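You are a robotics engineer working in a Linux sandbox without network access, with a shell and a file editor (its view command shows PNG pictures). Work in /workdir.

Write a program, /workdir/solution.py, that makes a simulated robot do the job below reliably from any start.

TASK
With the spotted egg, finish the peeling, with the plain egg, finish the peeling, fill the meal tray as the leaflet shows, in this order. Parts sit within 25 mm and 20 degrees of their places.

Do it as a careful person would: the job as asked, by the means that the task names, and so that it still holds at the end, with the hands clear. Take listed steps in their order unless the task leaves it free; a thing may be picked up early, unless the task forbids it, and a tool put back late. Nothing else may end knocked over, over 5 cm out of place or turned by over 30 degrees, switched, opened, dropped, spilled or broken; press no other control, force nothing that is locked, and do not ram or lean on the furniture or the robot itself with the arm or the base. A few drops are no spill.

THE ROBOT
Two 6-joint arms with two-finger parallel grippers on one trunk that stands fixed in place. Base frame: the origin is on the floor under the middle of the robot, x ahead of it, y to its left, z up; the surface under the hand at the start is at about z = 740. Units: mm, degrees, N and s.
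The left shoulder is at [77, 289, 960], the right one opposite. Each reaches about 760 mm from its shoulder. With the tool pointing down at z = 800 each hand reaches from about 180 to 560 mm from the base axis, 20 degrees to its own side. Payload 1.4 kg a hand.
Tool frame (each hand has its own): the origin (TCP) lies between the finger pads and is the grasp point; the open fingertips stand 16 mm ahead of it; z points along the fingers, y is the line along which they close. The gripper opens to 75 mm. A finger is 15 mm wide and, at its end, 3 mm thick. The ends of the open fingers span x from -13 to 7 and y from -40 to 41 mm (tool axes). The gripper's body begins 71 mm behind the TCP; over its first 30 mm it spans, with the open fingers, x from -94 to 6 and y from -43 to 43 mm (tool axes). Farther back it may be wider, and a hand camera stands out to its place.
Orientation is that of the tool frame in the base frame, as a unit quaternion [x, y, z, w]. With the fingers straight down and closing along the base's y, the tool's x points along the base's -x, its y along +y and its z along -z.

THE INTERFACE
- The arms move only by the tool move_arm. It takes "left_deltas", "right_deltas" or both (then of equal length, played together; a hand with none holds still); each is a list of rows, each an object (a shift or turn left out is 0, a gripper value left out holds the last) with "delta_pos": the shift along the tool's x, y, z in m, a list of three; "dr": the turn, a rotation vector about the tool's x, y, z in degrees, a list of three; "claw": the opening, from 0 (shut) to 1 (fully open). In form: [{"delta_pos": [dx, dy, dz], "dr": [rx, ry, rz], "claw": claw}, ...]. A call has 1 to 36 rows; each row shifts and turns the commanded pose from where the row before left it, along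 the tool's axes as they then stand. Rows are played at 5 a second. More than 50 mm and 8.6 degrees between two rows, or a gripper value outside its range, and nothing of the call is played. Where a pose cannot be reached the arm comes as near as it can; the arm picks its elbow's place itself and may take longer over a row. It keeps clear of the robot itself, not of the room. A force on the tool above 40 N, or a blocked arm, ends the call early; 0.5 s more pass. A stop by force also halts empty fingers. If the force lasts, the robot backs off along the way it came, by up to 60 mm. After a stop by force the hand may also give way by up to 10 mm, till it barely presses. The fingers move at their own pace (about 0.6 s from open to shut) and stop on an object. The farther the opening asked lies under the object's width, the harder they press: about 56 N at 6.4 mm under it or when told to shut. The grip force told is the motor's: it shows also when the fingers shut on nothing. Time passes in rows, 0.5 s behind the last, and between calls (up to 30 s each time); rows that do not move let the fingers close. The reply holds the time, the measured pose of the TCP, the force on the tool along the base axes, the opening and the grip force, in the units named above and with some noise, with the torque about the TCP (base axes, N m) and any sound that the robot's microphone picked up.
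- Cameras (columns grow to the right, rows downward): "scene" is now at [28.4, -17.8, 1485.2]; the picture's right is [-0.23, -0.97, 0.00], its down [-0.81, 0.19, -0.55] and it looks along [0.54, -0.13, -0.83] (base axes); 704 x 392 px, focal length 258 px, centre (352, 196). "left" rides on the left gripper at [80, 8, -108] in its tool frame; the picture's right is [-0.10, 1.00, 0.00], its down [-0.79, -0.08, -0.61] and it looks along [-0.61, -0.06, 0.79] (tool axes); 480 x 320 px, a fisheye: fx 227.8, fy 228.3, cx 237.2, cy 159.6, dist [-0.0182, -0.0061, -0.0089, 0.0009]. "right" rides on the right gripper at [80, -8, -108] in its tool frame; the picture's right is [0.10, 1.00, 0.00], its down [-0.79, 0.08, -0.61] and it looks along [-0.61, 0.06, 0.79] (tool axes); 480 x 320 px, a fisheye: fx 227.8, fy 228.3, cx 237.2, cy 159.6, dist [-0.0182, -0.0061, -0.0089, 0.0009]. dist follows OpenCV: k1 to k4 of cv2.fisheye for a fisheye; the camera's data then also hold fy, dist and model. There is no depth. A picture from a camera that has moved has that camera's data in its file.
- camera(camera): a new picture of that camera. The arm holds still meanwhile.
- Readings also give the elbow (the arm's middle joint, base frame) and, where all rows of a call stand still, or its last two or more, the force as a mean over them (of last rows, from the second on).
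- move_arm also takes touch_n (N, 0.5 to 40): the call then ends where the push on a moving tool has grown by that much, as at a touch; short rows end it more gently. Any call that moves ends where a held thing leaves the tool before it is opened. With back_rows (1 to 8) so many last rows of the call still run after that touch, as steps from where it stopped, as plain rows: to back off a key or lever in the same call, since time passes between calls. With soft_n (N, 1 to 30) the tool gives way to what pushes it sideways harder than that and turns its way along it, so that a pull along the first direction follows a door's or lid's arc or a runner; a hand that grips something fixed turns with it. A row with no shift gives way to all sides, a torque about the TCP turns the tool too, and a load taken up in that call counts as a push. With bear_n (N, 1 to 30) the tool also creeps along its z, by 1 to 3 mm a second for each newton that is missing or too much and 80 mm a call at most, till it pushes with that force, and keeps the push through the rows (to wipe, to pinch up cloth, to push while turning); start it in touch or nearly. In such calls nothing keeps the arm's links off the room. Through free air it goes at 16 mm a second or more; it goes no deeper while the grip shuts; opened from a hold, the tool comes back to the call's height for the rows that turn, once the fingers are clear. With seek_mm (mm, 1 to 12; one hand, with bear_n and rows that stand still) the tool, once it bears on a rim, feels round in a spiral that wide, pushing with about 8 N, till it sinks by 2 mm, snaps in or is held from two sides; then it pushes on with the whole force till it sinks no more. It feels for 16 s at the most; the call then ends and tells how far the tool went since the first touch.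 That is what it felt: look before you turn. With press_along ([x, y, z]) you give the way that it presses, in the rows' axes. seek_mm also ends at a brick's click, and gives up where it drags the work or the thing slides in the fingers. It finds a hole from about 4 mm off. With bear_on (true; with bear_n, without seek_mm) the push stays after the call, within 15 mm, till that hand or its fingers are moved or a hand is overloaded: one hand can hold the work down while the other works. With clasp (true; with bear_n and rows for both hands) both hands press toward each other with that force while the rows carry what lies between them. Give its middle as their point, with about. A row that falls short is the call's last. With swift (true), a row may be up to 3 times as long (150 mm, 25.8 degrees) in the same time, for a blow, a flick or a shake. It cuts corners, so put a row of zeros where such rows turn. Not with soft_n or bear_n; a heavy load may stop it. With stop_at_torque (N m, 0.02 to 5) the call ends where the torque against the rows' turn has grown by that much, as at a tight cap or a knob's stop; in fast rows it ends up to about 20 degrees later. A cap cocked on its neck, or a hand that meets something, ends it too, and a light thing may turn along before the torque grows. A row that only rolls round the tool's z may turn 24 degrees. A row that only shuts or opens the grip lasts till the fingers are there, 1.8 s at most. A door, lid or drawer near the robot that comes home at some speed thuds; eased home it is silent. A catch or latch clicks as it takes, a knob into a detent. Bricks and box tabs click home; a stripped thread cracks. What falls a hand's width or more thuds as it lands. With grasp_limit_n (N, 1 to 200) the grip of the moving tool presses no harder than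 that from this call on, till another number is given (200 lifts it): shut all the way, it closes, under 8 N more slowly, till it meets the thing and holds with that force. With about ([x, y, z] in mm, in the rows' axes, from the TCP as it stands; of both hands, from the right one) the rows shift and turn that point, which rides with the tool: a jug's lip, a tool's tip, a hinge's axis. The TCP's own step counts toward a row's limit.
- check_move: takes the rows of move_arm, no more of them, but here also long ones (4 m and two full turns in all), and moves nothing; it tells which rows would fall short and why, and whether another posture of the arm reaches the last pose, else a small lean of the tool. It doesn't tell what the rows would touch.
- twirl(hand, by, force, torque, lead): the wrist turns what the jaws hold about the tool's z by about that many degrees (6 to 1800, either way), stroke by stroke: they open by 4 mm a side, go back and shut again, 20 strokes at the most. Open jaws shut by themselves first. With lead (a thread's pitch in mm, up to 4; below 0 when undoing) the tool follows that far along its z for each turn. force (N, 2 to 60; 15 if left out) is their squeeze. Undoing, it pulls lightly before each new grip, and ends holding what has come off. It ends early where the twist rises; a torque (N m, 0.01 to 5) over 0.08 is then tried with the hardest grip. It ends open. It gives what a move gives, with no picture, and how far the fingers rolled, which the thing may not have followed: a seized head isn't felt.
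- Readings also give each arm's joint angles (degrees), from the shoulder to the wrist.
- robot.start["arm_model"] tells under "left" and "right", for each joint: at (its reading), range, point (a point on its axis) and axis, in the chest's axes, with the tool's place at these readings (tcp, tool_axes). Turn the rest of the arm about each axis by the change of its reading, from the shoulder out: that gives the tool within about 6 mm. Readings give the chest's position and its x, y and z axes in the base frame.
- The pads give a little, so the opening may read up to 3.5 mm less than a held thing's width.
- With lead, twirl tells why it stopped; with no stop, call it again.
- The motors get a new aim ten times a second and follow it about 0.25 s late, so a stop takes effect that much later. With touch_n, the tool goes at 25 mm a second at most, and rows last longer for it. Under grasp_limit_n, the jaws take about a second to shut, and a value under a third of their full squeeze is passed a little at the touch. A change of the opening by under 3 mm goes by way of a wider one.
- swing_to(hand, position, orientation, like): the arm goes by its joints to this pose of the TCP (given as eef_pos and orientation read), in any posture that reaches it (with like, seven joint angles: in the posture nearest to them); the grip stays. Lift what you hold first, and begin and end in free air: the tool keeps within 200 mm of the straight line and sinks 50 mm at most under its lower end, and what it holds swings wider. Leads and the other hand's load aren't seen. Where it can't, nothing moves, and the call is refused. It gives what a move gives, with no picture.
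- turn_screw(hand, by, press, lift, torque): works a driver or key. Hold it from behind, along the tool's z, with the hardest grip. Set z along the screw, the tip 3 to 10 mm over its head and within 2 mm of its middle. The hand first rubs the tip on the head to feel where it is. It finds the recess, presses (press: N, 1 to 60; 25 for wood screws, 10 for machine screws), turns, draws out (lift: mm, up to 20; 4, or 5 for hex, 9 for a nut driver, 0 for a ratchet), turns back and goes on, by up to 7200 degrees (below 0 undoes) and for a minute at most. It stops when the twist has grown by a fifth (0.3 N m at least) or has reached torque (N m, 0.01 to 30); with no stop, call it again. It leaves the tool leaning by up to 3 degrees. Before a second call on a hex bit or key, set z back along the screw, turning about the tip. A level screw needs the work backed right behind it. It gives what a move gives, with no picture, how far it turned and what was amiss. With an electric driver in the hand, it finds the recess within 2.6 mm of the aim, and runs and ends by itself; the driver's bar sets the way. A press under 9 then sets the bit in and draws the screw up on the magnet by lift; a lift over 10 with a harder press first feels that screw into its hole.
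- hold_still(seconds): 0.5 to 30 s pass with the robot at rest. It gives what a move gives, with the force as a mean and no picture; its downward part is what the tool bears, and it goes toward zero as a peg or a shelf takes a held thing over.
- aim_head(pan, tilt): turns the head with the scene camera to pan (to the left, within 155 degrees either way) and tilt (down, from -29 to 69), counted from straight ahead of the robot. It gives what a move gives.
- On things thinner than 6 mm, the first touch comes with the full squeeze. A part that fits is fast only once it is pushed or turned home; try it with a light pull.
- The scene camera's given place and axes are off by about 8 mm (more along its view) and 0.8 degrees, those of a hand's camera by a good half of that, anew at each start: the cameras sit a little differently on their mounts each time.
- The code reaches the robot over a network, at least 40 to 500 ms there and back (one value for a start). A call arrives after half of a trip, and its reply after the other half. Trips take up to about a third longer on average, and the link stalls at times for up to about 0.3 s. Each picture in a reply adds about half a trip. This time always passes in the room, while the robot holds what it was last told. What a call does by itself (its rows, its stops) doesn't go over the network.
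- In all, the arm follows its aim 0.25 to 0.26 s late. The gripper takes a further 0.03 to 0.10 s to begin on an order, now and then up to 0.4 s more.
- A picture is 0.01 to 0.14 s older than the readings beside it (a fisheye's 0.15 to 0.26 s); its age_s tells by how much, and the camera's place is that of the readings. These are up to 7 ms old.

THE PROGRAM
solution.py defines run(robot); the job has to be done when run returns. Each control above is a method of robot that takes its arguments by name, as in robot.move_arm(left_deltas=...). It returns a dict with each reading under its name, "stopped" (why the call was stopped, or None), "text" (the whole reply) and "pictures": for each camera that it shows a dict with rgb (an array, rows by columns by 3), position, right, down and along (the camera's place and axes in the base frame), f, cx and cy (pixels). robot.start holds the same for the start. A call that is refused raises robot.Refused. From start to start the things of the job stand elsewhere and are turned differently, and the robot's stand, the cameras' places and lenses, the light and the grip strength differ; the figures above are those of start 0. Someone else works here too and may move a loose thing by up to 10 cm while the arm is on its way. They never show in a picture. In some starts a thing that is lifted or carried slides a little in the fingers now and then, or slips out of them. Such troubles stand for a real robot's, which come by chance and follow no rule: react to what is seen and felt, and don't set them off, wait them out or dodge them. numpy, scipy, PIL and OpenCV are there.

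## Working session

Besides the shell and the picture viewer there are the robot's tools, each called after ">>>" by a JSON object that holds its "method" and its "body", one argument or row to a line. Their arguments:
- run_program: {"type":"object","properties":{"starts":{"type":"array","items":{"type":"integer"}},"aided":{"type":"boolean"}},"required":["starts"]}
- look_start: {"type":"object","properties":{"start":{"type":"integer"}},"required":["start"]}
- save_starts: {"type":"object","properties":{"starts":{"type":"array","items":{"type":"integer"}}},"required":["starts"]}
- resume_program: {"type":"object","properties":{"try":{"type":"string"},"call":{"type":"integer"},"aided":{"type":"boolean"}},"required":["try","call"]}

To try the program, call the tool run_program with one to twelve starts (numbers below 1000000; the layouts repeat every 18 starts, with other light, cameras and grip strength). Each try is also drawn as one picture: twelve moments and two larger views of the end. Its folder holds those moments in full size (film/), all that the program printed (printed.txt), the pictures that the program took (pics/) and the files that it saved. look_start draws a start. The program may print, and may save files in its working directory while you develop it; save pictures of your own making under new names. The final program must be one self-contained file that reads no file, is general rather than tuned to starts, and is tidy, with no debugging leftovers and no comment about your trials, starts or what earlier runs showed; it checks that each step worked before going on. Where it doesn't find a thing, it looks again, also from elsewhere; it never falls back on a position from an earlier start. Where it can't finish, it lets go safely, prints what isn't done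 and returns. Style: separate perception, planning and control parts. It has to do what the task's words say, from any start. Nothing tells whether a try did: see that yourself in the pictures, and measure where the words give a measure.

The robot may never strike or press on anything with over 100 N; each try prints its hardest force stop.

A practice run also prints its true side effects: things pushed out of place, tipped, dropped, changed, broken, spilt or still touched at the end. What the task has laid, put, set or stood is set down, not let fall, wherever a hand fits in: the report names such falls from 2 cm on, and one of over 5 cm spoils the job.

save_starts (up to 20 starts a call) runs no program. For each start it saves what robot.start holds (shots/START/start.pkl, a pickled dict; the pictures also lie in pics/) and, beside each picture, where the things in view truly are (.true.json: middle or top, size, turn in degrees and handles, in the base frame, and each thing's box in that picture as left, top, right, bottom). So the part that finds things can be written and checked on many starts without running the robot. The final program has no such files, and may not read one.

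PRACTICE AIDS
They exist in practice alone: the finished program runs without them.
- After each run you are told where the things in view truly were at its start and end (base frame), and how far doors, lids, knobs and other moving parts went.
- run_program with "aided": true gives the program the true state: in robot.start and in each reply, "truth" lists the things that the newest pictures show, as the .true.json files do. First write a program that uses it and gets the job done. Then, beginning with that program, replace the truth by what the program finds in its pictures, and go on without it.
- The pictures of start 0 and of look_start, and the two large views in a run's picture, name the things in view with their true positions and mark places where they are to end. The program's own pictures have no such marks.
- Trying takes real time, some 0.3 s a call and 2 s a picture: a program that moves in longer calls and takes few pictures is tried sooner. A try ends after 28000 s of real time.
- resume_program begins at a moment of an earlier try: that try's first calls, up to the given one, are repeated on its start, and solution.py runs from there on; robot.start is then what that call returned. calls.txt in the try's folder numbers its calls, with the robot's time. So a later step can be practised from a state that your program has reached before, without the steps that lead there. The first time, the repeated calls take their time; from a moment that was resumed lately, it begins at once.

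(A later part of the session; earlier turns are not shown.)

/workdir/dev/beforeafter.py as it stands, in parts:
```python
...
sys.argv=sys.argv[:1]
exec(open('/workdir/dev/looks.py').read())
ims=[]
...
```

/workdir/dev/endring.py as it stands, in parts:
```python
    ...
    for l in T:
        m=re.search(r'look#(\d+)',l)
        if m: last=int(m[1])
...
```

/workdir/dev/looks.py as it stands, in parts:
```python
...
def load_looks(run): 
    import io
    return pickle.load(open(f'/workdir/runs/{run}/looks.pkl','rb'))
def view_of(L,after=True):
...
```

View /workdir/tmp/b.png

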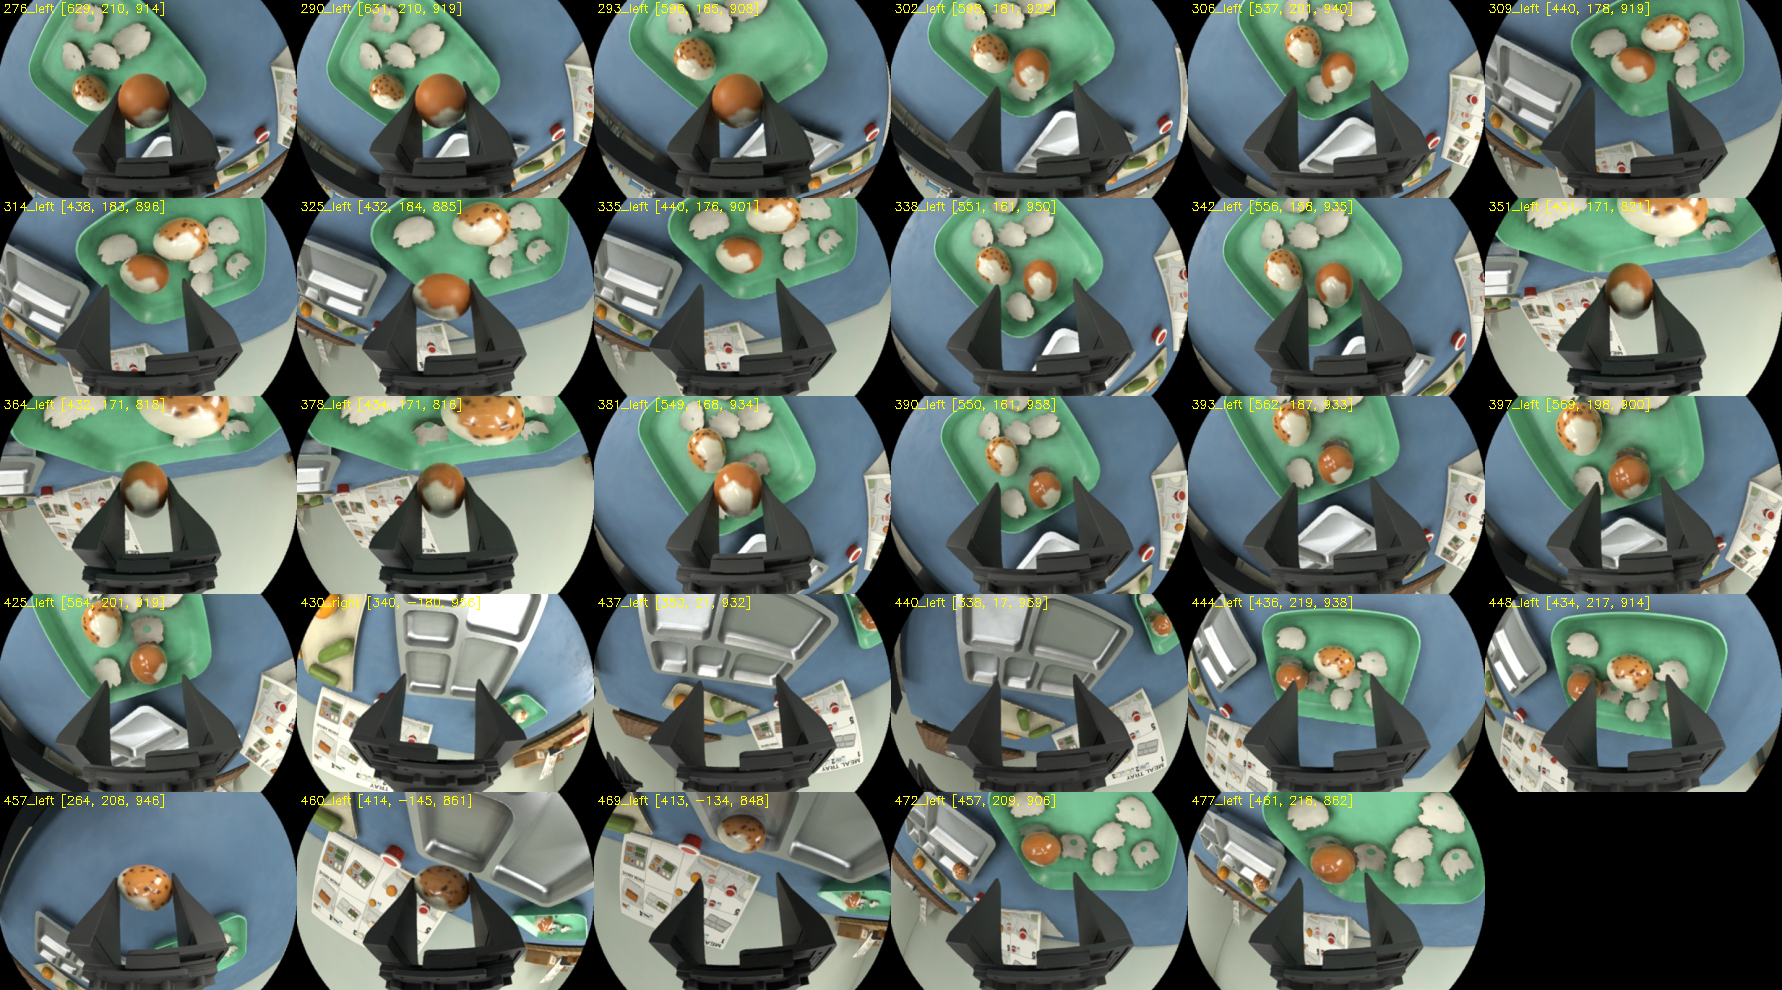

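View /workdir/tmp/a.png

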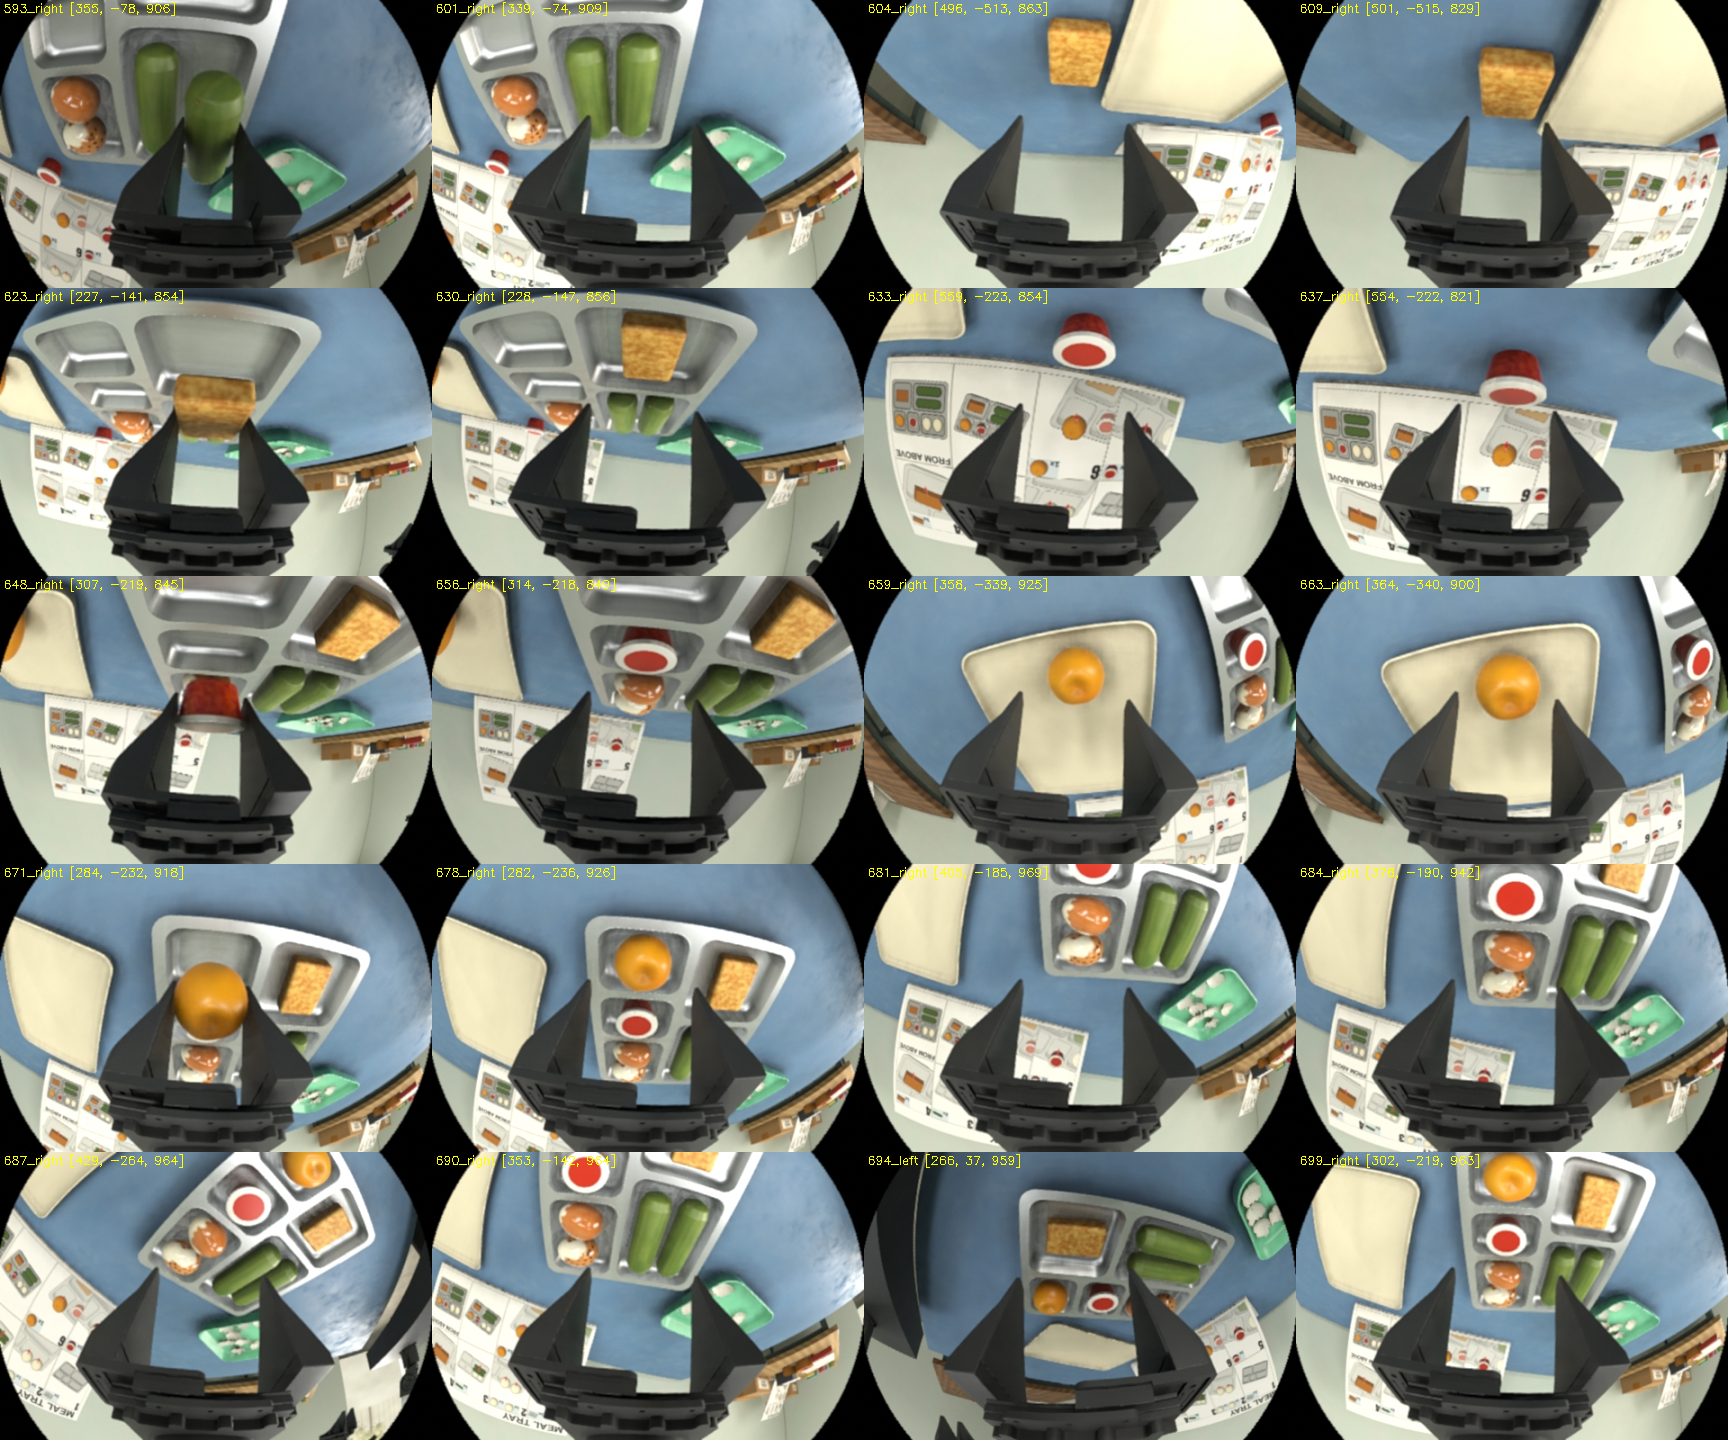

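```bash
cd /workdir; python - <<'EOF'
import cv2,numpy as np
ims=[]
for n,(x,y) in [('351_left',(235,150)),('364_left',(235,150)),('378_left',(235,150)),('381_left',(235,150)),('342_left',(235,140)),('397_left',(235,130)),('276_left',(235,155)),('079_left',(238,125)),('084_left',(238,135)),('448_left',(235,130))]:
    im=cv2.imread(f'runs/053_start232/pics/{n}.png')[y-55:y+55,x-55:x+55]
    im=cv2.resize(im,None,fx=3.2,fy=3.2,interpolation=cv2.INTER_CUBIC); cv2.putText(im,n,(3,14),0,.5,(255,255,255),1); ims.append(im)
cv2.imwrite('tmp/a.png',np.vstack([np.hstack(ims[:5]),np.hstack(ims[5:])]))
EOF
grep -n "UNDERSIDE\|CAP\b\|FLANKS" src/a_geometry.py src/c_planning.py | head -20; grep -n "Shell\|shell\|bare" src/a_geometry.py src/b_perception.py | head -30
```

```text
src/a_geometry.py:268:UNDERSIDE, CAP, FLANKS = 'underside', 'blunt end', 'flanks'
src/c_planning.py:596:    if piece == CAP:
src/c_planning.py:603:    off_floor = np.degrees(np.arccos(np.clip(poses[:, 2, :3] @ (X if piece == CAP else Z), -1, 1)))
src/c_planning.py:604:    costs = costs[which] + 4 * shortfall(-off_floor, -12, -26 if piece == CAP else -31)
src/a_geometry.py:253:# A grid just above the dish's floor (its own frame), on which loose shell is mapped.
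src/a_geometry.py:267:# The shell that is left is in four pieces: opposite the patch, on the blunt end, and on both flanks.
src/a_geometry.py:270:# The edge of that shell: degrees round from the patch, and degrees from the pointed end.
src/a_geometry.py:282:def is_bare(points):
src/a_geometry.py:283:    """Which points on an egg (its own frame) had no shell to begin with."""
src/a_geometry.py:341:        self.litter = np.zeros(DISH_FLOOR.shape[:2])    # 1 where loose shell was last seen on the dish's floor
src/b_perception.py:99:        """Egg shell, tempeh and tangerine, with spots and glints filled in."""
src/b_perception.py:106:        """Egg white, the inside of loose shell, steel and paper."""
src/b_perception.py:217:        faint = is_bare(local)
src/b_perception.py:228:    """Like outline_edges, for the edges within the outline: the tray's seams and the edge of an egg's shell."""
src/b_perception.py:387:# ---------------------------------------------------------------- eggs and their shell
src/b_perception.py:390:EGG_BARE = is_bare(EGG_POINTS)
src/b_perception.py:402:    Brown counts most, since loose shell and steel look like the white."""
src/b_perception.py:457:    """Update the map of loose shell wherever the picture shows the dish's floor."""
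src/b_perception.py:465:    shell = (visible * (sample(view.red > -0.25, pixels) > 0.9)).astype(np.uint8)
src/b_perception.py:466:    table.litter = np.where(visible, cv2.morphologyEx(shell, cv2.MORPH_OPEN, np.ones((3, 3))), table.litter)
src/b_perception.py:469:def clinging_shell(view, egg):
src/b_perception.py:470:    """Area (mm²) of what sticks out round a held egg that is seen against the bare table."""
src/b_perception.py:477:    """Area (mm²) of the loose shell within a radius of each point, seen from above."""
```

View /workdir/tmp/a.png

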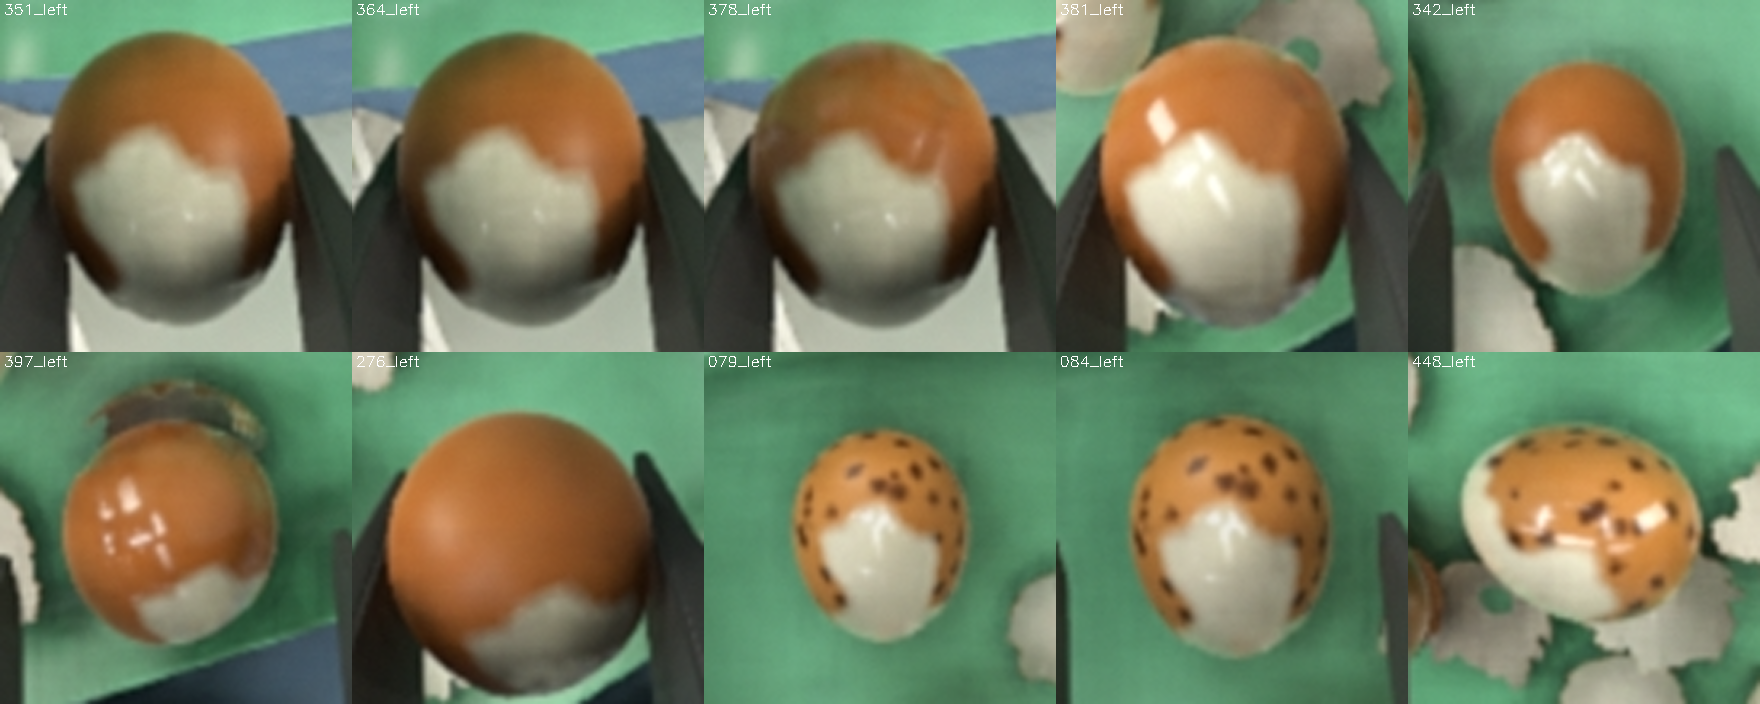

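```bash
cd /workdir; python - <<'EOF'
import glob,re,numpy as np
E=[];
for f in sorted(glob.glob('runs/0[45]*/trace.txt')):
    t=open(f).read()
    if 'SERVED tangerine' not in t: continue
    tail=t[t.rindex('SERVED tangerine'):]
    for n in ('spot','plai'):
        v=[(int(m[0]),int(m[1])) for m in re.findall(n+r'\([-\d]+,[-\d]+,[-\d]+;([-\d]+)\)~([-\d]+)',tail)]
        if v: E.append((f[5:-10],n,[x[0] for x in v]))
last=np.array([e[2][-1] for e in E]); first=np.array([e[2][0] for e in E])
print(len(E),'last: std %.1f'%last.std(),np.sort(abs(last))[-12:],'first std %.1f'%first.std(),np.sort(abs(first))[-12:])
for e in E:
    if max(map(abs,e[2]))>=5: print(e)
EOF
grep -n "def is_served" -A12 src/c_planning.py; sed -n 387,455p src/b_perception.py
```

```text
64 last: std 4.9 [ 6  6  6  6  6  7  8  8  9 11 12 17] first std 19.7 [  8   8   8   8   9  11  11  12  12  17  31 150]
('041_start28', 'spot', [-9, -4])
('041_start29', 'plai', [-8, -5, -4, -4, -4])
('041_start30', 'spot', [-5])
('041_start33', 'spot', [8, 8])
('041_start33', 'plai', [1, 5])
('041_start34', 'spot', [-6])
('041_start37', 'spot', [3, 4, 5])
('041_start37', 'plai', [-6, -3, -1, 0])
('041_start38', 'spot', [-12, -2])
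('041_start39', 'plai', [-7, -6])
('041_start40', 'spot', [1, 5])
('041_start41', 'spot', [11, 9])
('043_start42', 'spot', [-3, -2, 6])
('043_start42', 'plai', [-6, -6, -3])
('043_start44', 'spot', [-6, -4])
('043_start47', 'spot', [-8, -7, -5])
('043_start48', 'spot', [-17])
('043_start48', 'plai', [-8])
('043_start49', 'spot', [6, 6])
('043_start49', 'plai', [12, 5])
('043_start50', 'spot', [6, 6, 6, 5, -10, -5, 5])
('043_start50', 'plai', [3, -8, -12, -4, -3, -3, 3, 1, 5, -3])
('043_start53', 'spot', [5, 4, 6])
('043_start53', 'plai', [31, 14, 12])
('043_start54', 'spot', [0, 6])
('043_start58', 'plai', [5, 5, 4])
('047_start200', 'spot', [-2, -5])
('047_start208', 'spot', [-150, 0])
('052_start0', 'spot', [-2, 5])
('052_start0', 'plai', [-7, -3])
('052_start1', 'spot', [0, 1, 7])
('052_start1', 'plai', [-11, -4, -1])
('052_start15', 'plai', [5, 11])
('052_start16', 'spot', [-6])
('052_start17', 'plai', [3, 6])
299:def is_served(table, food, distance, angle):
300-    """Whether a food lies in its compartment, and within a distance and an angle of the leaflet's place."""
301-    if food.pose is None or table.tray.pose is None:
302-        return False
303-    place = meal_place(table, food)
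304-    turned = wrap(yaw_of(food.pose) - yaw_of(place), 180) * (food.kind.period > 0)
305-    foot = transform(inverse(table.tray.pose) @ levelled(food.pose), ring_round(food.kind, 8))
306-    inside = hollow_distance(TRAY, foot, False).max() < (9 if food.kind is TUB else 5)
307-    return inside and norm(at(food.pose) - at(place)) < distance and abs(turned) < angle
308-
309-
310-def release_opening(table, thing, tool, width):
311-    """How wide the fingers may open to let go without pushing what stands beside them."""
# ---------------------------------------------------------------- eggs and their shell

EGG_POINTS, EGG_NORMALS = on_egg(np.arange(240) * 137.508, np.degrees(np.arccos(np.linspace(-1, 1, 242)[1:-1])))
EGG_BARE = is_bare(EGG_POINTS)
EGG_AREAS = norm(EGG_POINTS / EGG.half ** 2) * EGG.half[1] * 4 / len(EGG_POINTS)


def egg_pixels(view, poses):
    """Pixels of an egg's surface points, and how squarely each faces the camera."""
    points = transform(poses, EGG_POINTS)
    return view.project(points), dot(transform(attitude(poses), EGG_NORMALS), unit(at(view.pose) - points)).clip(0)


def egg_matches(view, poses, offsets):
    """How well an egg's brown and white match the picture, for each pose and each offset in pixels.
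    Brown counts most, since loose shell and steel look like the white."""
    evidence = np.stack([2 * view.orange - 1, 1.4 * view.pale - 1 + 0.3 * view.orange]) * view.seen
    margin = 1 + np.abs(offsets).max()
    evidence = np.pad(evidence, ((0, 0), (2 * margin,) * 2, (2 * margin,) * 2)).astype(np.float32)
    _, height, width = evidence.shape
    pixels, facing = egg_pixels(view, poses)
    pixels = (np.round(pixels).astype(int) + 2 * margin).clip(margin, [width - margin, height - margin])
    cells = (EGG_BARE * height + pixels[..., 1]) * width + pixels[..., 0]
    weights = (facing * EGG_AREAS).astype(np.float32)
    return np.stack([dot(evidence.take(cells + down * width + right), weights) for right, down in offsets], -1)


def fit_egg(view, egg, position, height_doubt):
    """Fit of an egg that lies near a position. The nearer that is to its last pose,
    the more it is held to its last attitude."""
    expected = egg.pose
    trust = ramp(norm(position - at(expected)), 45, 15)
    yaw, roll = combinations(yaw_of(expected) + np.arange(-180, 180, 15), np.arange(0, 360, 20))
    poses = shift(position) @ turn(Z, yaw) @ turn(X, roll)
    pixel_size = norm(position - at(view.pose)) / view.focal[0]
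    offsets = np.round(np.stack(combinations(*[np.arange(-12, 12.1, 3)] * 2), -1) / pixel_size).astype(int)
    matches = egg_matches(view, poses, offsets)

    def likely(poses):
        alike = np.sum(poses[..., :3, :3] * expected[:3, :3], -2)
        return (0.01 + trust * 0.1) * alike[..., 0] + (0.01 + trust * 0.03) * alike[..., 2]

    scores, fits = matches.max(1), []
    for weight in (1, 1, 0, 0):
        best = np.argmax(scores + weight * likely(poses))
        middle = view.on_plane(view.project(position) + offsets[matches[best].argmax()], position[2])
        frame = level(middle, yaw[best])
        fit = fit_outline(view.moved(inverse(frame)), EGG, turn(X, roll[best]),
                          (5, 5, height_doubt, 12, 5, 12), (5, 3, 2), egg.scale)
        fits.append(replace(fit, pose=frame @ fit.pose))
        scores[(abs(wrap(yaw - yaw[best])) < 25) & (abs(wrap(roll - roll[best])) < 45)] = -9
    return max(fits, key=lambda fit: egg_match(view, fit.pose) + 0.4 * fit.agreeing + likely(fit.pose))


def egg_match(view, pose):
    return egg_matches(view, pose, [(0, 0)])[0]


def spottiness(view, pose):
    """Share of an egg's brown that is dark spots; NaN if too little of it shows."""
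    size = int(4.5 * view.focal[0] / norm(at(pose) - at(view.pose))) * 2 + 1
    disc = cv2.getStructuringElement(cv2.MORPH_ELLIPSE, (size, size))
    dips = np.minimum(np.log(cv2.medianBlur(view.rgb[..., 0].copy(), size + 4) + 6.0) - view.log_red,
                      cv2.morphologyEx(view.log_red, cv2.MORPH_BLACKHAT, disc))
    pixels, facing = egg_pixels(view, pose @ turn(X, np.arange(-6, 7, 3)))
    brown = (facing * sample(view.seen, pixels) > 0.6) & ~EGG_BARE & (sample(view.orange, pixels) > 0.5)
    return np.mean(sample(dips, pixels)[brown] > 0.2) if brown.sum() > 60 else np.nan
```

```bash
cd /workdir; grep -n "certainty" src/*.py; sed -n '/^def fit_outline/,/^# ------/p' src/b_perception.py; sed -n '/^def viewpoint/,/^def showing_pose/p' src/c_planning.py
```

```text
src/a_geometry.py:312:    certainty: float = 0.0      # weight of the views that an egg's attitude rests on
src/b_perception.py:611:    egg.certainty = weight + unmoved * min(egg.certainty, 1.0)
src/b_perception.py:612:    return nudged(fit.pose, (1 - weight / egg.certainty) * step_between(attitude(fit.pose), attitude(egg.pose)))
src/e_job.py:234:            egg.certainty = 0.0
def fit_outline(view, kind, guess, spread, reaches, scale=1.0):
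    """Move a guessed pose until the kind's outline lies on the picture's edges.
    `spread` holds the likely errors of the guess: three shifts and three turns."""
    sized = guess * [scale, scale, scale, 1]
    step = np.zeros(6)
    firmness = np.diag(1 / np.square(spread, dtype=float))
    for reach in reaches:
        pose = nudged(sized, step)
        points, edges, normals, found, visible = outline_edges(view, kind, pose, reach)
        parts = [(points[found], edges[found], normals[found]), *inner_edges(view, kind, pose, reach)]
        points, edges, normals = (np.vstack(column) for column in zip(*parts))
        local = transform(inverse(pose), points)
        softness = max(0.6, reach / 4)
        for _ in range(5):
            trials = nudged(sized, step + np.vstack([np.zeros(6), 0.05 * np.eye(6)]))
            misses = dot(view.project(transform(trials, local)) - edges, normals)
            slopes = (misses[1:] - misses[0]) / 0.05
            weighted = slopes * min(0.4, 12 / (len(points) + 1)) / (softness ** 2 + misses[0] ** 2)
            step = step - np.linalg.solve(weighted @ slopes.T + firmness, weighted @ misses[0] + firmness @ step)
    agreeing = np.sum(abs(misses[0, :found.sum()]) < 1 + view.focal[0] / norm(at(guess) - at(view.pose)))
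    return Fit(nudged(guess, step), min(1.0, agreeing / max(visible.sum(), 1)), visible.mean())


def seam_strength(view, pose, offsets=np.zeros((1, 3))):
    """How sharply the picture changes across the tray's seams, for each offset from a pose."""
    points, _, normals = seams_in_view(view, pose)
    sides = view.project(points + offsets[:, None]) + np.array([1.2, -1.2])[:, None, None, None] * normals
    steps, seen = abs(np.subtract(*sample(view.log_brightness, sides))), sample(view.seen, sides).min(0)
    return dot(steps.clip(max=0.2), seen) / (seen.sum(-1) + 10)


def fit_tray(view, guess, spread):
    """Fit of the tray by its outline and its seams. A part of the outline leaves it free
    to slide, so fits also start from the places nearby where the seams show best."""
    offsets = ground_grid(np.zeros(3), 16, 1.6).reshape(-1, 3)
    strength, fits = seam_strength(view, guess, offsets), [fit_outline(view, TRAY, guess, spread, VESSEL_REACHES)]
    for _ in range(3):
        best = offsets[strength.argmax()]
        fits.append(fit_outline(view, TRAY, shift(best) @ guess, spread, (4, 4, 2.5, 2)))
        strength[norm(offsets - best) < 6] = 0
    fit = max(fits, key=lambda fit: seam_strength(view, fit.pose)[0] * (1 + fit.agreeing))
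    return Fit(fit.pose, (fit.agreeing + ramp(seam_strength(view, fit.pose)[0], 0.06, 0.15)) / 2,
               (fit.visible + sample(view.seen, seams_in_view(view, fit.pose)[1]).mean()) / 2)


# ---------------------------------------------------------------- searching
def viewpoint(table, thing, arm, bound):
    """The move to a pose from which a hand's camera overlooks a thing; None if the arm has none."""
    heading, lean, distance = combinations(np.arange(-60, 61, 20), [-32, -20, -8, 5, 15, 25, 40], [250, 220, 290, 330, 400])
    tools = tool_attitude(azimuth(arm.hand, at(thing.pose)) + 90 + heading, lean)
    tools = shift(at(thing.pose)) @ tools @ shift(-CAMERA_IN_TOOL - np.outer(distance, unit(np.array([-0.35, 0, 0.94]))))
    off_body = np.minimum(hand_clearance(table, [], tools, np.full(len(tools), FULL_OPENING)),
                          norm((at(tools @ shift(CAMERA_IN_TOOL)) - arm_base(arm.hand))[:, :2]) - 120)
    costs = (3 * shortfall(arm.reach_margin(tools), 25, 5) + 3 * shortfall(off_body, 40, 10) + abs(lean - 15) / 20
             + 8 * ramp(distance, 250, 410) + abs(heading) / 50 + 2 * habit_cost(arm, tools))
    return Move(arm, None, tools[costs.argmin()], costs.min()) if costs.min() < bound else None


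def showing_pose(table, arm, load):
```

```bash
cd /workdir; sed -n '/^def image_normals/,/^def fit_outline/p' src/b_perception.py; sed -n '/^# -* .*keeping\|^def note_pose/,$p' src/b_perception.py | head -220
```

```text
def image_normals(view, points, directions, inside):
    """Pixels of points on an edge, and the unit normals there that lead away from `inside`."""
    pixels = view.project(points)
    tangents = unit(view.project(points + directions) - pixels)
    normals = np.c_[tangents[:, 1], -tangents[:, 0]]
    away = pixels - view.project(points + 2 * unit(inside - points))
    return pixels, normals * np.where(dot(normals, away) < 0, -1, 1)[:, None]


def find_steps(image, seen, pixels, normals, reach, least, either_way=False):
    """Along each normal, the place where the image falls most steeply; and which places count."""
    offsets = np.arange(-reach - 2.5, reach + 2.6, 0.5)
    line = pixels[:, None] + normals[:, None] * offsets[:, None]
    kernel = np.array([1, 2, 2, 2, 0, -2, -2, -2, -1]) / 7
    window = np.lib.stride_tricks.sliding_window_view
    fall = window(sample(image, line), len(kernel), axis=1) @ kernel
    fall = abs(fall) if either_way else fall
    fall[~window(sample(seen, line) > 0.99, len(kernel), axis=1).all(-1)] = np.nan
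    offsets = offsets[4:-4]
    peak = np.nan_to_num(fall * (1 - 0.3 * (offsets / reach) ** 2)).argmax(1).clip(1, len(offsets) - 2)
    before, top, after = (fall[np.arange(len(pixels)), peak + k] for k in (-1, 0, 1))
    found = (top > least) & (top > 0.95 * before) & (top > 0.95 * after)
    fine = np.nan_to_num(0.25 * (before - after) / np.minimum(before - 2 * top + after, -1e-6)).clip(-0.5, 0.5)
    return pixels + normals * (offsets[peak] + fine)[:, None], found


def tray_seams():
    """Points, directions and middles of the edges of the tray's compartments (its own frame)."""
    _, _, corner, hollows = HOLLOWS[TRAY]
    loops = [rounded_rectangle(length, width, corner, TRAY.half[2]) + [x, y, 0] for x, y, length, width in hollows]
    seams = [(*along_loop(loop, 8.0), loop.mean(0)) for loop in loops]
    return np.concatenate([np.broadcast_arrays(*seam) for seam in seams], 1)


TRAY_SEAMS = tray_seams()


def seams_in_view(view, pose):
    """Points on the tray's seams, their pixels and the normals there."""
    points, directions, middles = TRAY_SEAMS
    points = transform(pose, points)
    return points, *image_normals(view, points, transform(attitude(pose), directions), transform(pose, middles))


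def in_sight(view, pixels, normals):
    return np.minimum(sample(view.seen, pixels - 3 * normals), sample(view.seen, pixels + 3 * normals)) > 0.99


def outline_of(view, kind, pose):
    """Points whose silhouette has a thing's colour. The tub has that on its label and, from the side, on its wall."""
    if kind is TUB:
        to_camera = unit(transform(inverse(pose), at(view.pose)[None]))
        wall = transform(pose, 19 * unit(to_camera * [1, 1, 0]) - 5 * Z)
        if to_camera[0, 2] < 0.65 and sample(view.seen, view.project(wall))[0] > 0.5:
            return transform(pose, TUB_FROM_SIDE)
    return transform(pose, kind.outline)


def outline_edges(view, kind, pose, reach):
    """Points on a thing's outline, the picture's edges near them, the normals there,
    which edges were found, and how surely each should show: an egg's white and the tub's lid are faint."""
    body = outline_of(view, kind, pose)
    points, directions = silhouette(view, body, max(2.5, kind.size[0] / 55))
    pixels, normals = image_normals(view, points, directions, body.mean(0))
    visible = in_sight(view, pixels, normals)
    local = transform(inverse(pose), points)
    if kind is EGG:
        faint = is_bare(local)
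        edges, found = find_steps(view.orange, view.seen, pixels, normals, reach, 0.3)
        white_edges, white_found = find_steps(view.log_red, view.seen, pixels, normals, min(reach, 5), 0.12)
        edges[faint], found[faint] = white_edges[faint], white_found[faint]
    else:
        faint = (local[:, 2] > 3.5) & (kind is TUB and local[:, 2].min() < 0)
        edges, found = find_steps(view.colour_of(kind), view.seen, pixels, normals, reach, 0.15)
    return points, edges, normals, found, visible * np.where(faint & ~found, 0.3, 1)


def inner_edges(view, kind, pose, reach):
    """Like outline_edges, for the edges within the outline: the tray's seams and the edge of an egg's shell."""
    if kind is TRAY and reach <= 4:
        points, pixels, normals = seams_in_view(view, pose)
        edges, found = find_steps(view.log_brightness, view.seen, pixels, normals, reach, 0.06, True)
        yield points[found], edges[found], normals[found]
    if kind is EGG:
        corners = SHELL_EDGE * [0.7, 1]
        run = np.r_[0, np.cumsum(norm(np.diff(corners, axis=0)))]
        around, from_tip = (np.interp(np.arange(0, run[-1], 4), run, column) for column in SHELL_EDGE.T)
        points, outward = on_egg(around, from_tip)
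        points, outward = transform(pose, points), transform(attitude(pose), outward)
        directions = unit(np.gradient(points, axis=0))
        pixels, normals = image_normals(view, points, directions, points + np.cross(outward, directions))
        edges, found = find_steps(view.orange, view.seen, pixels, normals, reach, 0.3, True)
        found &= dot(outward, unit(at(view.pose) - points)) > 0.35
        yield points[found], edges[found], normals[found]


@dataclass
class Fit:
    pose: np.ndarray
    agreeing: float     # share of the visible outline that lies on an edge
    visible: float      # share of the outline that is visible


def fit_outline(view, kind, guess, spread, reaches, scale=1.0):
# ---------------------------------------------------------------- keeping track of the table

def share_in_view(view, table, thing):
    view = without_rims(view, table, thing.kind, at(thing.pose))
    return sample(view.seen, view.project(silhouette(view, outline_of(view, thing.kind, thing.pose))[0])).mean()


def is_plausible(view, kind, fit, trust=0.0):
    """Whether a fit has the kind's outline and colour. With `trust`, from 0 to 1, less of the outline will do."""
    body = outline_of(view, kind, fit.pose)
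    middle = (body.min(0) + body.max(0)) / 2
    shrunk = middle + (body - middle) * (0.93 if kind in HOLLOWS else 0.6)
    pixels = view.project(silhouette(view, shrunk)[0])
    seen = sample(view.seen, pixels)
    coloured = dot(sample(view.colour_of(kind), pixels), seen) > (0.35 if kind is TUB else 0.5) * seen.sum()
    return (coloured and fit.visible > 0.3 and fit.agreeing > (0.5 if kind is EGG else 0.62) - 0.19 * trust
            and (kind is not EGG or egg_match(view, fit.pose) > 0.08))


def turned_like(pose, kind, earlier):
    """Of a level pose and the same turned half round, the one nearer to an earlier pose."""
    flip = earlier is not None and kind.period > 0 and dot(pose[:3, 0], earlier[:3, 0]) < 0
    return pose @ turn(Z, 180) if flip else pose


def fit_close_up(view, table, thing, guess, doubt):
    """Fit of a thing in a hand's picture, from a guess; `doubt` is that of the view's height and tilt."""
    kind = thing.kind
    if kind is EGG:
        return fit_egg(view, thing, table.at_rest(kind, at(guess)), doubt[0] + 1)
    guess = level(table.at_rest(kind, at(guess)), yaw_of(turned_like(guess, kind, thing.pose)))
    tilt = doubt[1] if kind in HOLLOWS else 0.1
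    spread = (15, 15, doubt[0], tilt, tilt, 8 if kind.period else 0.1)
    if kind is TRAY:
        return fit_tray(view, guess, spread)
    return fit_outline(view, kind, guess, spread, VESSEL_REACHES if kind in HOLLOWS else FOOD_REACHES)


def find_close_up(view, table, thing, doubt, reach):
    """Fit of a thing where it last was or, failing that, within reach of there; None if there is none."""
    kind = thing.kind

    def fits_from(guesses, doubt):
        for guess in guesses:
            clear = without_rims(view, table, kind, at(guess))
            fit = fit_close_up(clear, table, thing, guess, doubt)
            taken = any(other is not thing and other.pose is not None and kind not in HOLLOWS
                        and other.distance(at(fit.pose)[None])[0] < 0 for other in table.foods)
            trust = ramp(norm(at(fit.pose) - at(thing.pose)), 25, 12) * (kind not in HOLLOWS)
            if is_plausible(clear, kind, fit, trust) and not taken:
                yield fit

    def quality(fit):
        turned = abs(wrap(yaw_of(fit.pose) - yaw_of(thing.pose), kind.period or 1))
        strayed = norm(at(fit.pose) - at(thing.pose))
        return fit.agreeing + 0.5 * fit.visible - 0.15 * ramp(turned, 15, 80) - 0.15 * ramp(strayed, 15, 100)

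    fits = list(fits_from([thing.pose], doubt))
    if not (fits and fits[0].agreeing > (0.7 if kind is EGG else 0.8)):
        guesses = [pose for _, pose in search(view, kind, at(thing.pose), reach, table.leaflet, 1 if kind in HOLLOWS else 3)]
        if kind in HOLLOWS:
            guesses += [thing.pose] + [shift(at(pose)) @ attitude(thing.pose) for pose in guesses]
            doubt = np.multiply(doubt, 2)
        fits += fits_from(guesses, doubt)
    return max(fits, key=quality, default=None)


def levelling_step(table, thing, pose, tool):
    """The rise and the tilt of the tool that would show a thing, seen at `pose`, level and at rest."""
    position = table.at_rest(thing.kind, at(pose))
    level_pose = level(position, yaw_of(pose)) if thing.kind in HOLLOWS else shift(position) @ attitude(pose)
    return step_between(tool, level_pose @ inverse(pose) @ tool) * [0, 0, 1, 1, 1, 0]


def note_pose(table, thing, pose):
    """Note where a thing has been seen to rest; what lies in a vessel goes along with it."""
    before, inside, position = thing.pose, table.contents(thing), table.at_rest(thing.kind, at(pose))
    thing.pose = shift(position) @ attitude(pose) if thing.kind is EGG else level(position, yaw_of(pose))
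    for food in inside:
        food.pose = thing.pose @ inverse(before) @ food.pose


def steadied(view, egg, fit):
    """The pose of an egg's fit; if the egg lies as before, with its attitude averaged over the views of it."""
    unmoved = norm(at(fit.pose) - at(egg.pose)) < 14 and angle_between(fit.pose, egg.pose) < 35
    weight = (fit.visible * unit(at(view.pose) - at(fit.pose))[2]) ** 2
    egg.certainty = weight + unmoved * min(egg.certainty, 1.0)
    return nudged(fit.pose, (1 - weight / egg.certainty) * step_between(attitude(fit.pose), attitude(egg.pose)))


def push_back_leaflet(table, food):
    """Correct the leaflet's rough pose where a food, seen from close up, would lie under its edge."""
    if table.leaflet is not None:
        local = transform(inverse(table.leaflet) @ food.pose, food.kind.outline)
        overlap = np.max(local[abs(local[:, 1]) < LEAFLET_WIDTH / 2 - 30, 0] + 8, initial=0)
        table.leaflet = table.leaflet @ shift(min(overlap, 25) * X)


def fit_held(view, thing, tool):
    """Pose of a thing between the fingers, where it may have slid or swung; None if it can't be made out."""
    view = view.moved(inverse(tool))
    swing = 12 if thing.kind.period else 3
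    fit = fit_outline(view, thing.kind, inverse(tool) @ thing.pose, (1.0, 0.7, 4, 3, swing, 4), FOOD_REACHES, thing.scale)
    return tool @ fit.pose if is_plausible(view, thing.kind, fit) else None


def hide_food(view, food):
    size = 2 * food.kind.half
    body = food.kind.outline if food.kind is not TUB else np.vstack(
        [rounded_rectangle(*size[:2], food.kind.corner, z) for z in (-size[2] / 2, size[2] / 2)])
    view.hide(transform(food.pose, body))


def gap_to(thing, position):
    """How far a position lies beside a thing, seen from above."""
    local = transform(inverse(levelled(thing.pose)), position[None])[0] * [1, 1, 0]
    return prism_distance(local, (*thing.kind.half[:2], 500), thing.kind.corner)


def without_neighbours(view, table, thing):
    """The view with the other foods round a thing marked as hidden."""
    view = copy(view)
    for other in table.foods:
        if other is not thing and other.pose is not None and norm(at(other.pose) - at(thing.pose)) < 2 * SEARCH_REACH:
            hide_food(view, other)
    return view


def without_rims(view, table, kind, position):
    """The view with what the tray and the platter cover before a food that lies in or behind them marked as hidden."""
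    view = copy(view)
    for vessel in (table.tray, table.platter):
        if kind in HOLLOWS or vessel.pose is None or gap_to(vessel, position) > 70:
            continue
        columns, rows = np.meshgrid(*(np.arange(0, n, 2) for n in view.seen.shape[::-1]))
        rim = view.on_plane(np.stack([columns, rows], -1), TABLE_Z + vessel.kind.size[2])
        before = dot(rim - position, unit((at(view.pose) - position) * [1, 1, 0])) > 12
        covered = before & (norm(rim - position) < 100)
        local = transform(inverse(vessel.pose), rim[covered])
        if vessel.covers(position):
            covered[covered] = hollow_distance(vessel.kind, local) > -1
        else:
            covered[covered] = prism_distance(local, vessel.kind.half, vessel.kind.corner) < 1
        view.seen = view.seen & (cv2.resize(covered.astype(np.uint8), view.seen.shape[::-1]) == 0)
    return view


def is_telling(thing, fit, tool):
    """Whether a fit that wasn't asked for is better than what is known: a vessel's must be
    sure, and a distant food's only tells that it has moved."""
    if thing.kind in HOLLOWS:
        return fit.agreeing > 0.78 and fit.visible > 0.35
    return gap_to(thing, at(tool)) < 80 or norm(at(fit.pose) - at(thing.pose)) > 18


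def inspect(view, table, tool, doubt, wanted=(), held=None):
    """Update the things near the hand from a picture of its camera, searching widely for the wanted ones.
    Returns the things shown and the error found in the tool's height and tilt."""
    def near(things, limit):
        close = [thing for thing in things if thing.pose is not None and thing is not held
                 and (thing in wanted or gap_to(thing, at(tool)) < limit)]
        return sorted(close, key=lambda thing: (thing not in wanted, gap_to(thing, at(tool))))

    shown, corrected, gauge = [], tool, None
    for thing in near(table.vessels, 110) + near(table.foods, 140):
        alone = without_neighbours(view, table, thing)
        if thing not in wanted and share_in_view(alone, table, thing) < (0.35 if thing.kind in HOLLOWS else 0.62):
            continue
        gauged = gauge is not None and gap_to(gauge, at(thing.pose)) < 45
        fit = find_close_up(alone, table, thing, (0.3, 0.3) if gauged else doubt, SEARCH_REACH if thing in wanted else 40)
        if fit is None or thing not in wanted and not is_telling(thing, fit, tool):
            continue
        if gauge is None or thing in wanted[:1] and not gauged:
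            change = nudged(corrected, levelling_step(table, thing, fit.pose, corrected)) @ inverse(corrected)
            view, fit.pose, corrected, gauge = view.moved(change), change @ fit.pose, change @ corrected, thing
        note_pose(table, thing, steadied(view, thing, fit) if thing.kind is EGG else fit.pose)
        if thing.kind not in HOLLOWS:
            push_back_leaflet(table, thing)
        shown.append(thing)
    if all(egg in shown and egg not in table.contents(table.tray) for egg in table.eggs):
        tell_eggs_apart(view, table)
    if table.dish in shown:
        note_litter(view, table)
    return shown, step_between(tool, corrected)


def tell_eggs_apart(view, table):
    """Give the eggs, both in view, each other's pose if the plain one has the more spots."""
    spotted, plain = table.eggs
    if spottiness(view, plain.pose) > spottiness(view, spotted.pose) + 0.025:
        spotted.pose, plain.pose = plain.pose, spotted.pose


def colour_misfit(view, kind, pose):
    """How far the colour at a pose lies from that of the kind, for the kinds that are all orange."""
    typical = {EGG: -0.48, TEMPEH: -0.63, TANGERINE: -0.9}
    pixels = view.project(transform(pose, 0.5 * kind.outline))
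    return abs(np.median(sample(view.blue, pixels)) - typical[kind]) if kind in typical else 0.0


def find_alike(view, table, things, ruled_out):
    """Rough poses for things of one colour anywhere on the table, as far as they can be seen."""
    middle, reach = WORK_AREA.mean(0), np.ptp(WORK_AREA, axis=0) / 2
    places, costs = [], {}
    for kind in dict.fromkeys(thing.kind for thing in things):
        for score, pose in search(view, kind, np.r_[middle, TABLE_Z + kind.half[2]], reach, table.leaflet, len(things) + 2):
            position = view.on_plane(view.project(at(pose)), table.at_rest(kind, at(pose))[2])
            fit = fit_outline(view, kind, shift(position) @ attitude(pose), (8, 8, 0.1, 0.1, 0.1, 8), (4, 2.5, 2))
            if score + fit.agreeing < 0.9 or any(norm(position - other) < 36 for other in ruled_out):
                continue
            place = next((k for k, other in enumerate(places) if norm(other - position) < 36), len(places))
            if place == len(places):
                places.append(position)
            costs[kind, place] = (colour_misfit(view, kind, fit.pose) - score - 0.5 * fit.agreeing, fit.pose)
    matrix = np.full((len(things), len(places) + len(things)), 0.5)
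    for row, thing in enumerate(things):
        expected = table.dish.pose if thing.pose is None and thing.kind is EGG else thing.pose
        for place, position in enumerate(places):
            strayed = 0.5 if expected is None else ramp(norm((position - at(expected))[:2]), 0, 200)
            matrix[row, place] = costs.get((thing.kind, place), [9])[0] + 0.8 * strayed
```

```bash
cd /workdir; cat dev/off.py; cat > dev/eggtray.py <<'EOF'
import sys,glob,re,pickle
args=sys.argv[1:]; sys.argv=sys.argv[:1]
exec(open('/workdir/dev/looks.py').read())
# collect the looks after the last serving that show an egg in the tray
out=[]
for f in sorted(glob.glob('runs/0[45]*/trace.txt')):
    t=open(f).read(); run=f[5:-10]
    if 'SERVED tangerine' not in t or not glob.glob(f'runs/{run}/looks.pkl'): continue
    Ls=load_looks(run); first=int(re.findall(r'look#(\d+)',t[t.index('SERVED plain'):])[0])
    last=int((re.findall(r'look#(\d+)',t[t.rindex('SERVED tangerine'):]) or [999])[0])
    for i in range(first-1,len(Ls)):
        L=Ls[i]
        if L['truth'] and any('egg' in n for n in L['shown']): out.append(dict(L,run=run,i=i,final=i>=last))
pickle.dump(out,open('tmp/eggtray.pkl','wb')); print(len(out))
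EOF
python dev/eggtray.py
```

```text
# offline helpers
import pickle,json,glob,sys,time
for _f in sorted(glob.glob('/workdir/src/[a-e]_*.py')): exec(compile(open(_f).read(),_f,'exec'))
np.set_printoptions(precision=1,suppress=True,linewidth=170)
KIND={'spotted egg':EGG,'plain egg':EGG,'steel meal tray':TRAY,'rice cake roll':ROLL,'fried tempeh':TEMPEH,'chilli sauce tub':TUB,'tangerine':TANGERINE,'green peeling dish':DISH,'serving platter':PLATTER}
def readpose(r,h):
    T=shift(r[h+'_eef_pos']); T[:3,:3]=Rotation.from_quat(r[h+'_orientation']).as_matrix(); return T
def truepose(t): return level(np.array(t['centre'],float),t['yaw'])
def draw(im,view,kind,pose,col=(0,255,255),k=1):
    for q in view.project(silhouette(view,transform(pose,kind.outline),3 if kind.size[0]<150 else 8)[0]):
        cv2.circle(im,tuple(np.round((q+.5)*k-.5).astype(int)),0 if k<2 else 1,col,-1)
def sheet(ims,cols,out='/workdir/tmp/a.png'):
    H=max(i.shape[0] for i in ims);W=max(i.shape[1] for i in ims)
    ims=[cv2.copyMakeBorder(np.ascontiguousarray(i),0,H-i.shape[0],0,W-i.shape[1],0) for i in ims]
    while len(ims)%cols: ims.append(ims[0]*0)
    cv2.imwrite(out,np.vstack([np.hstack(ims[i:i+cols]) for i in range(0,len(ims),cols)]))
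204
```

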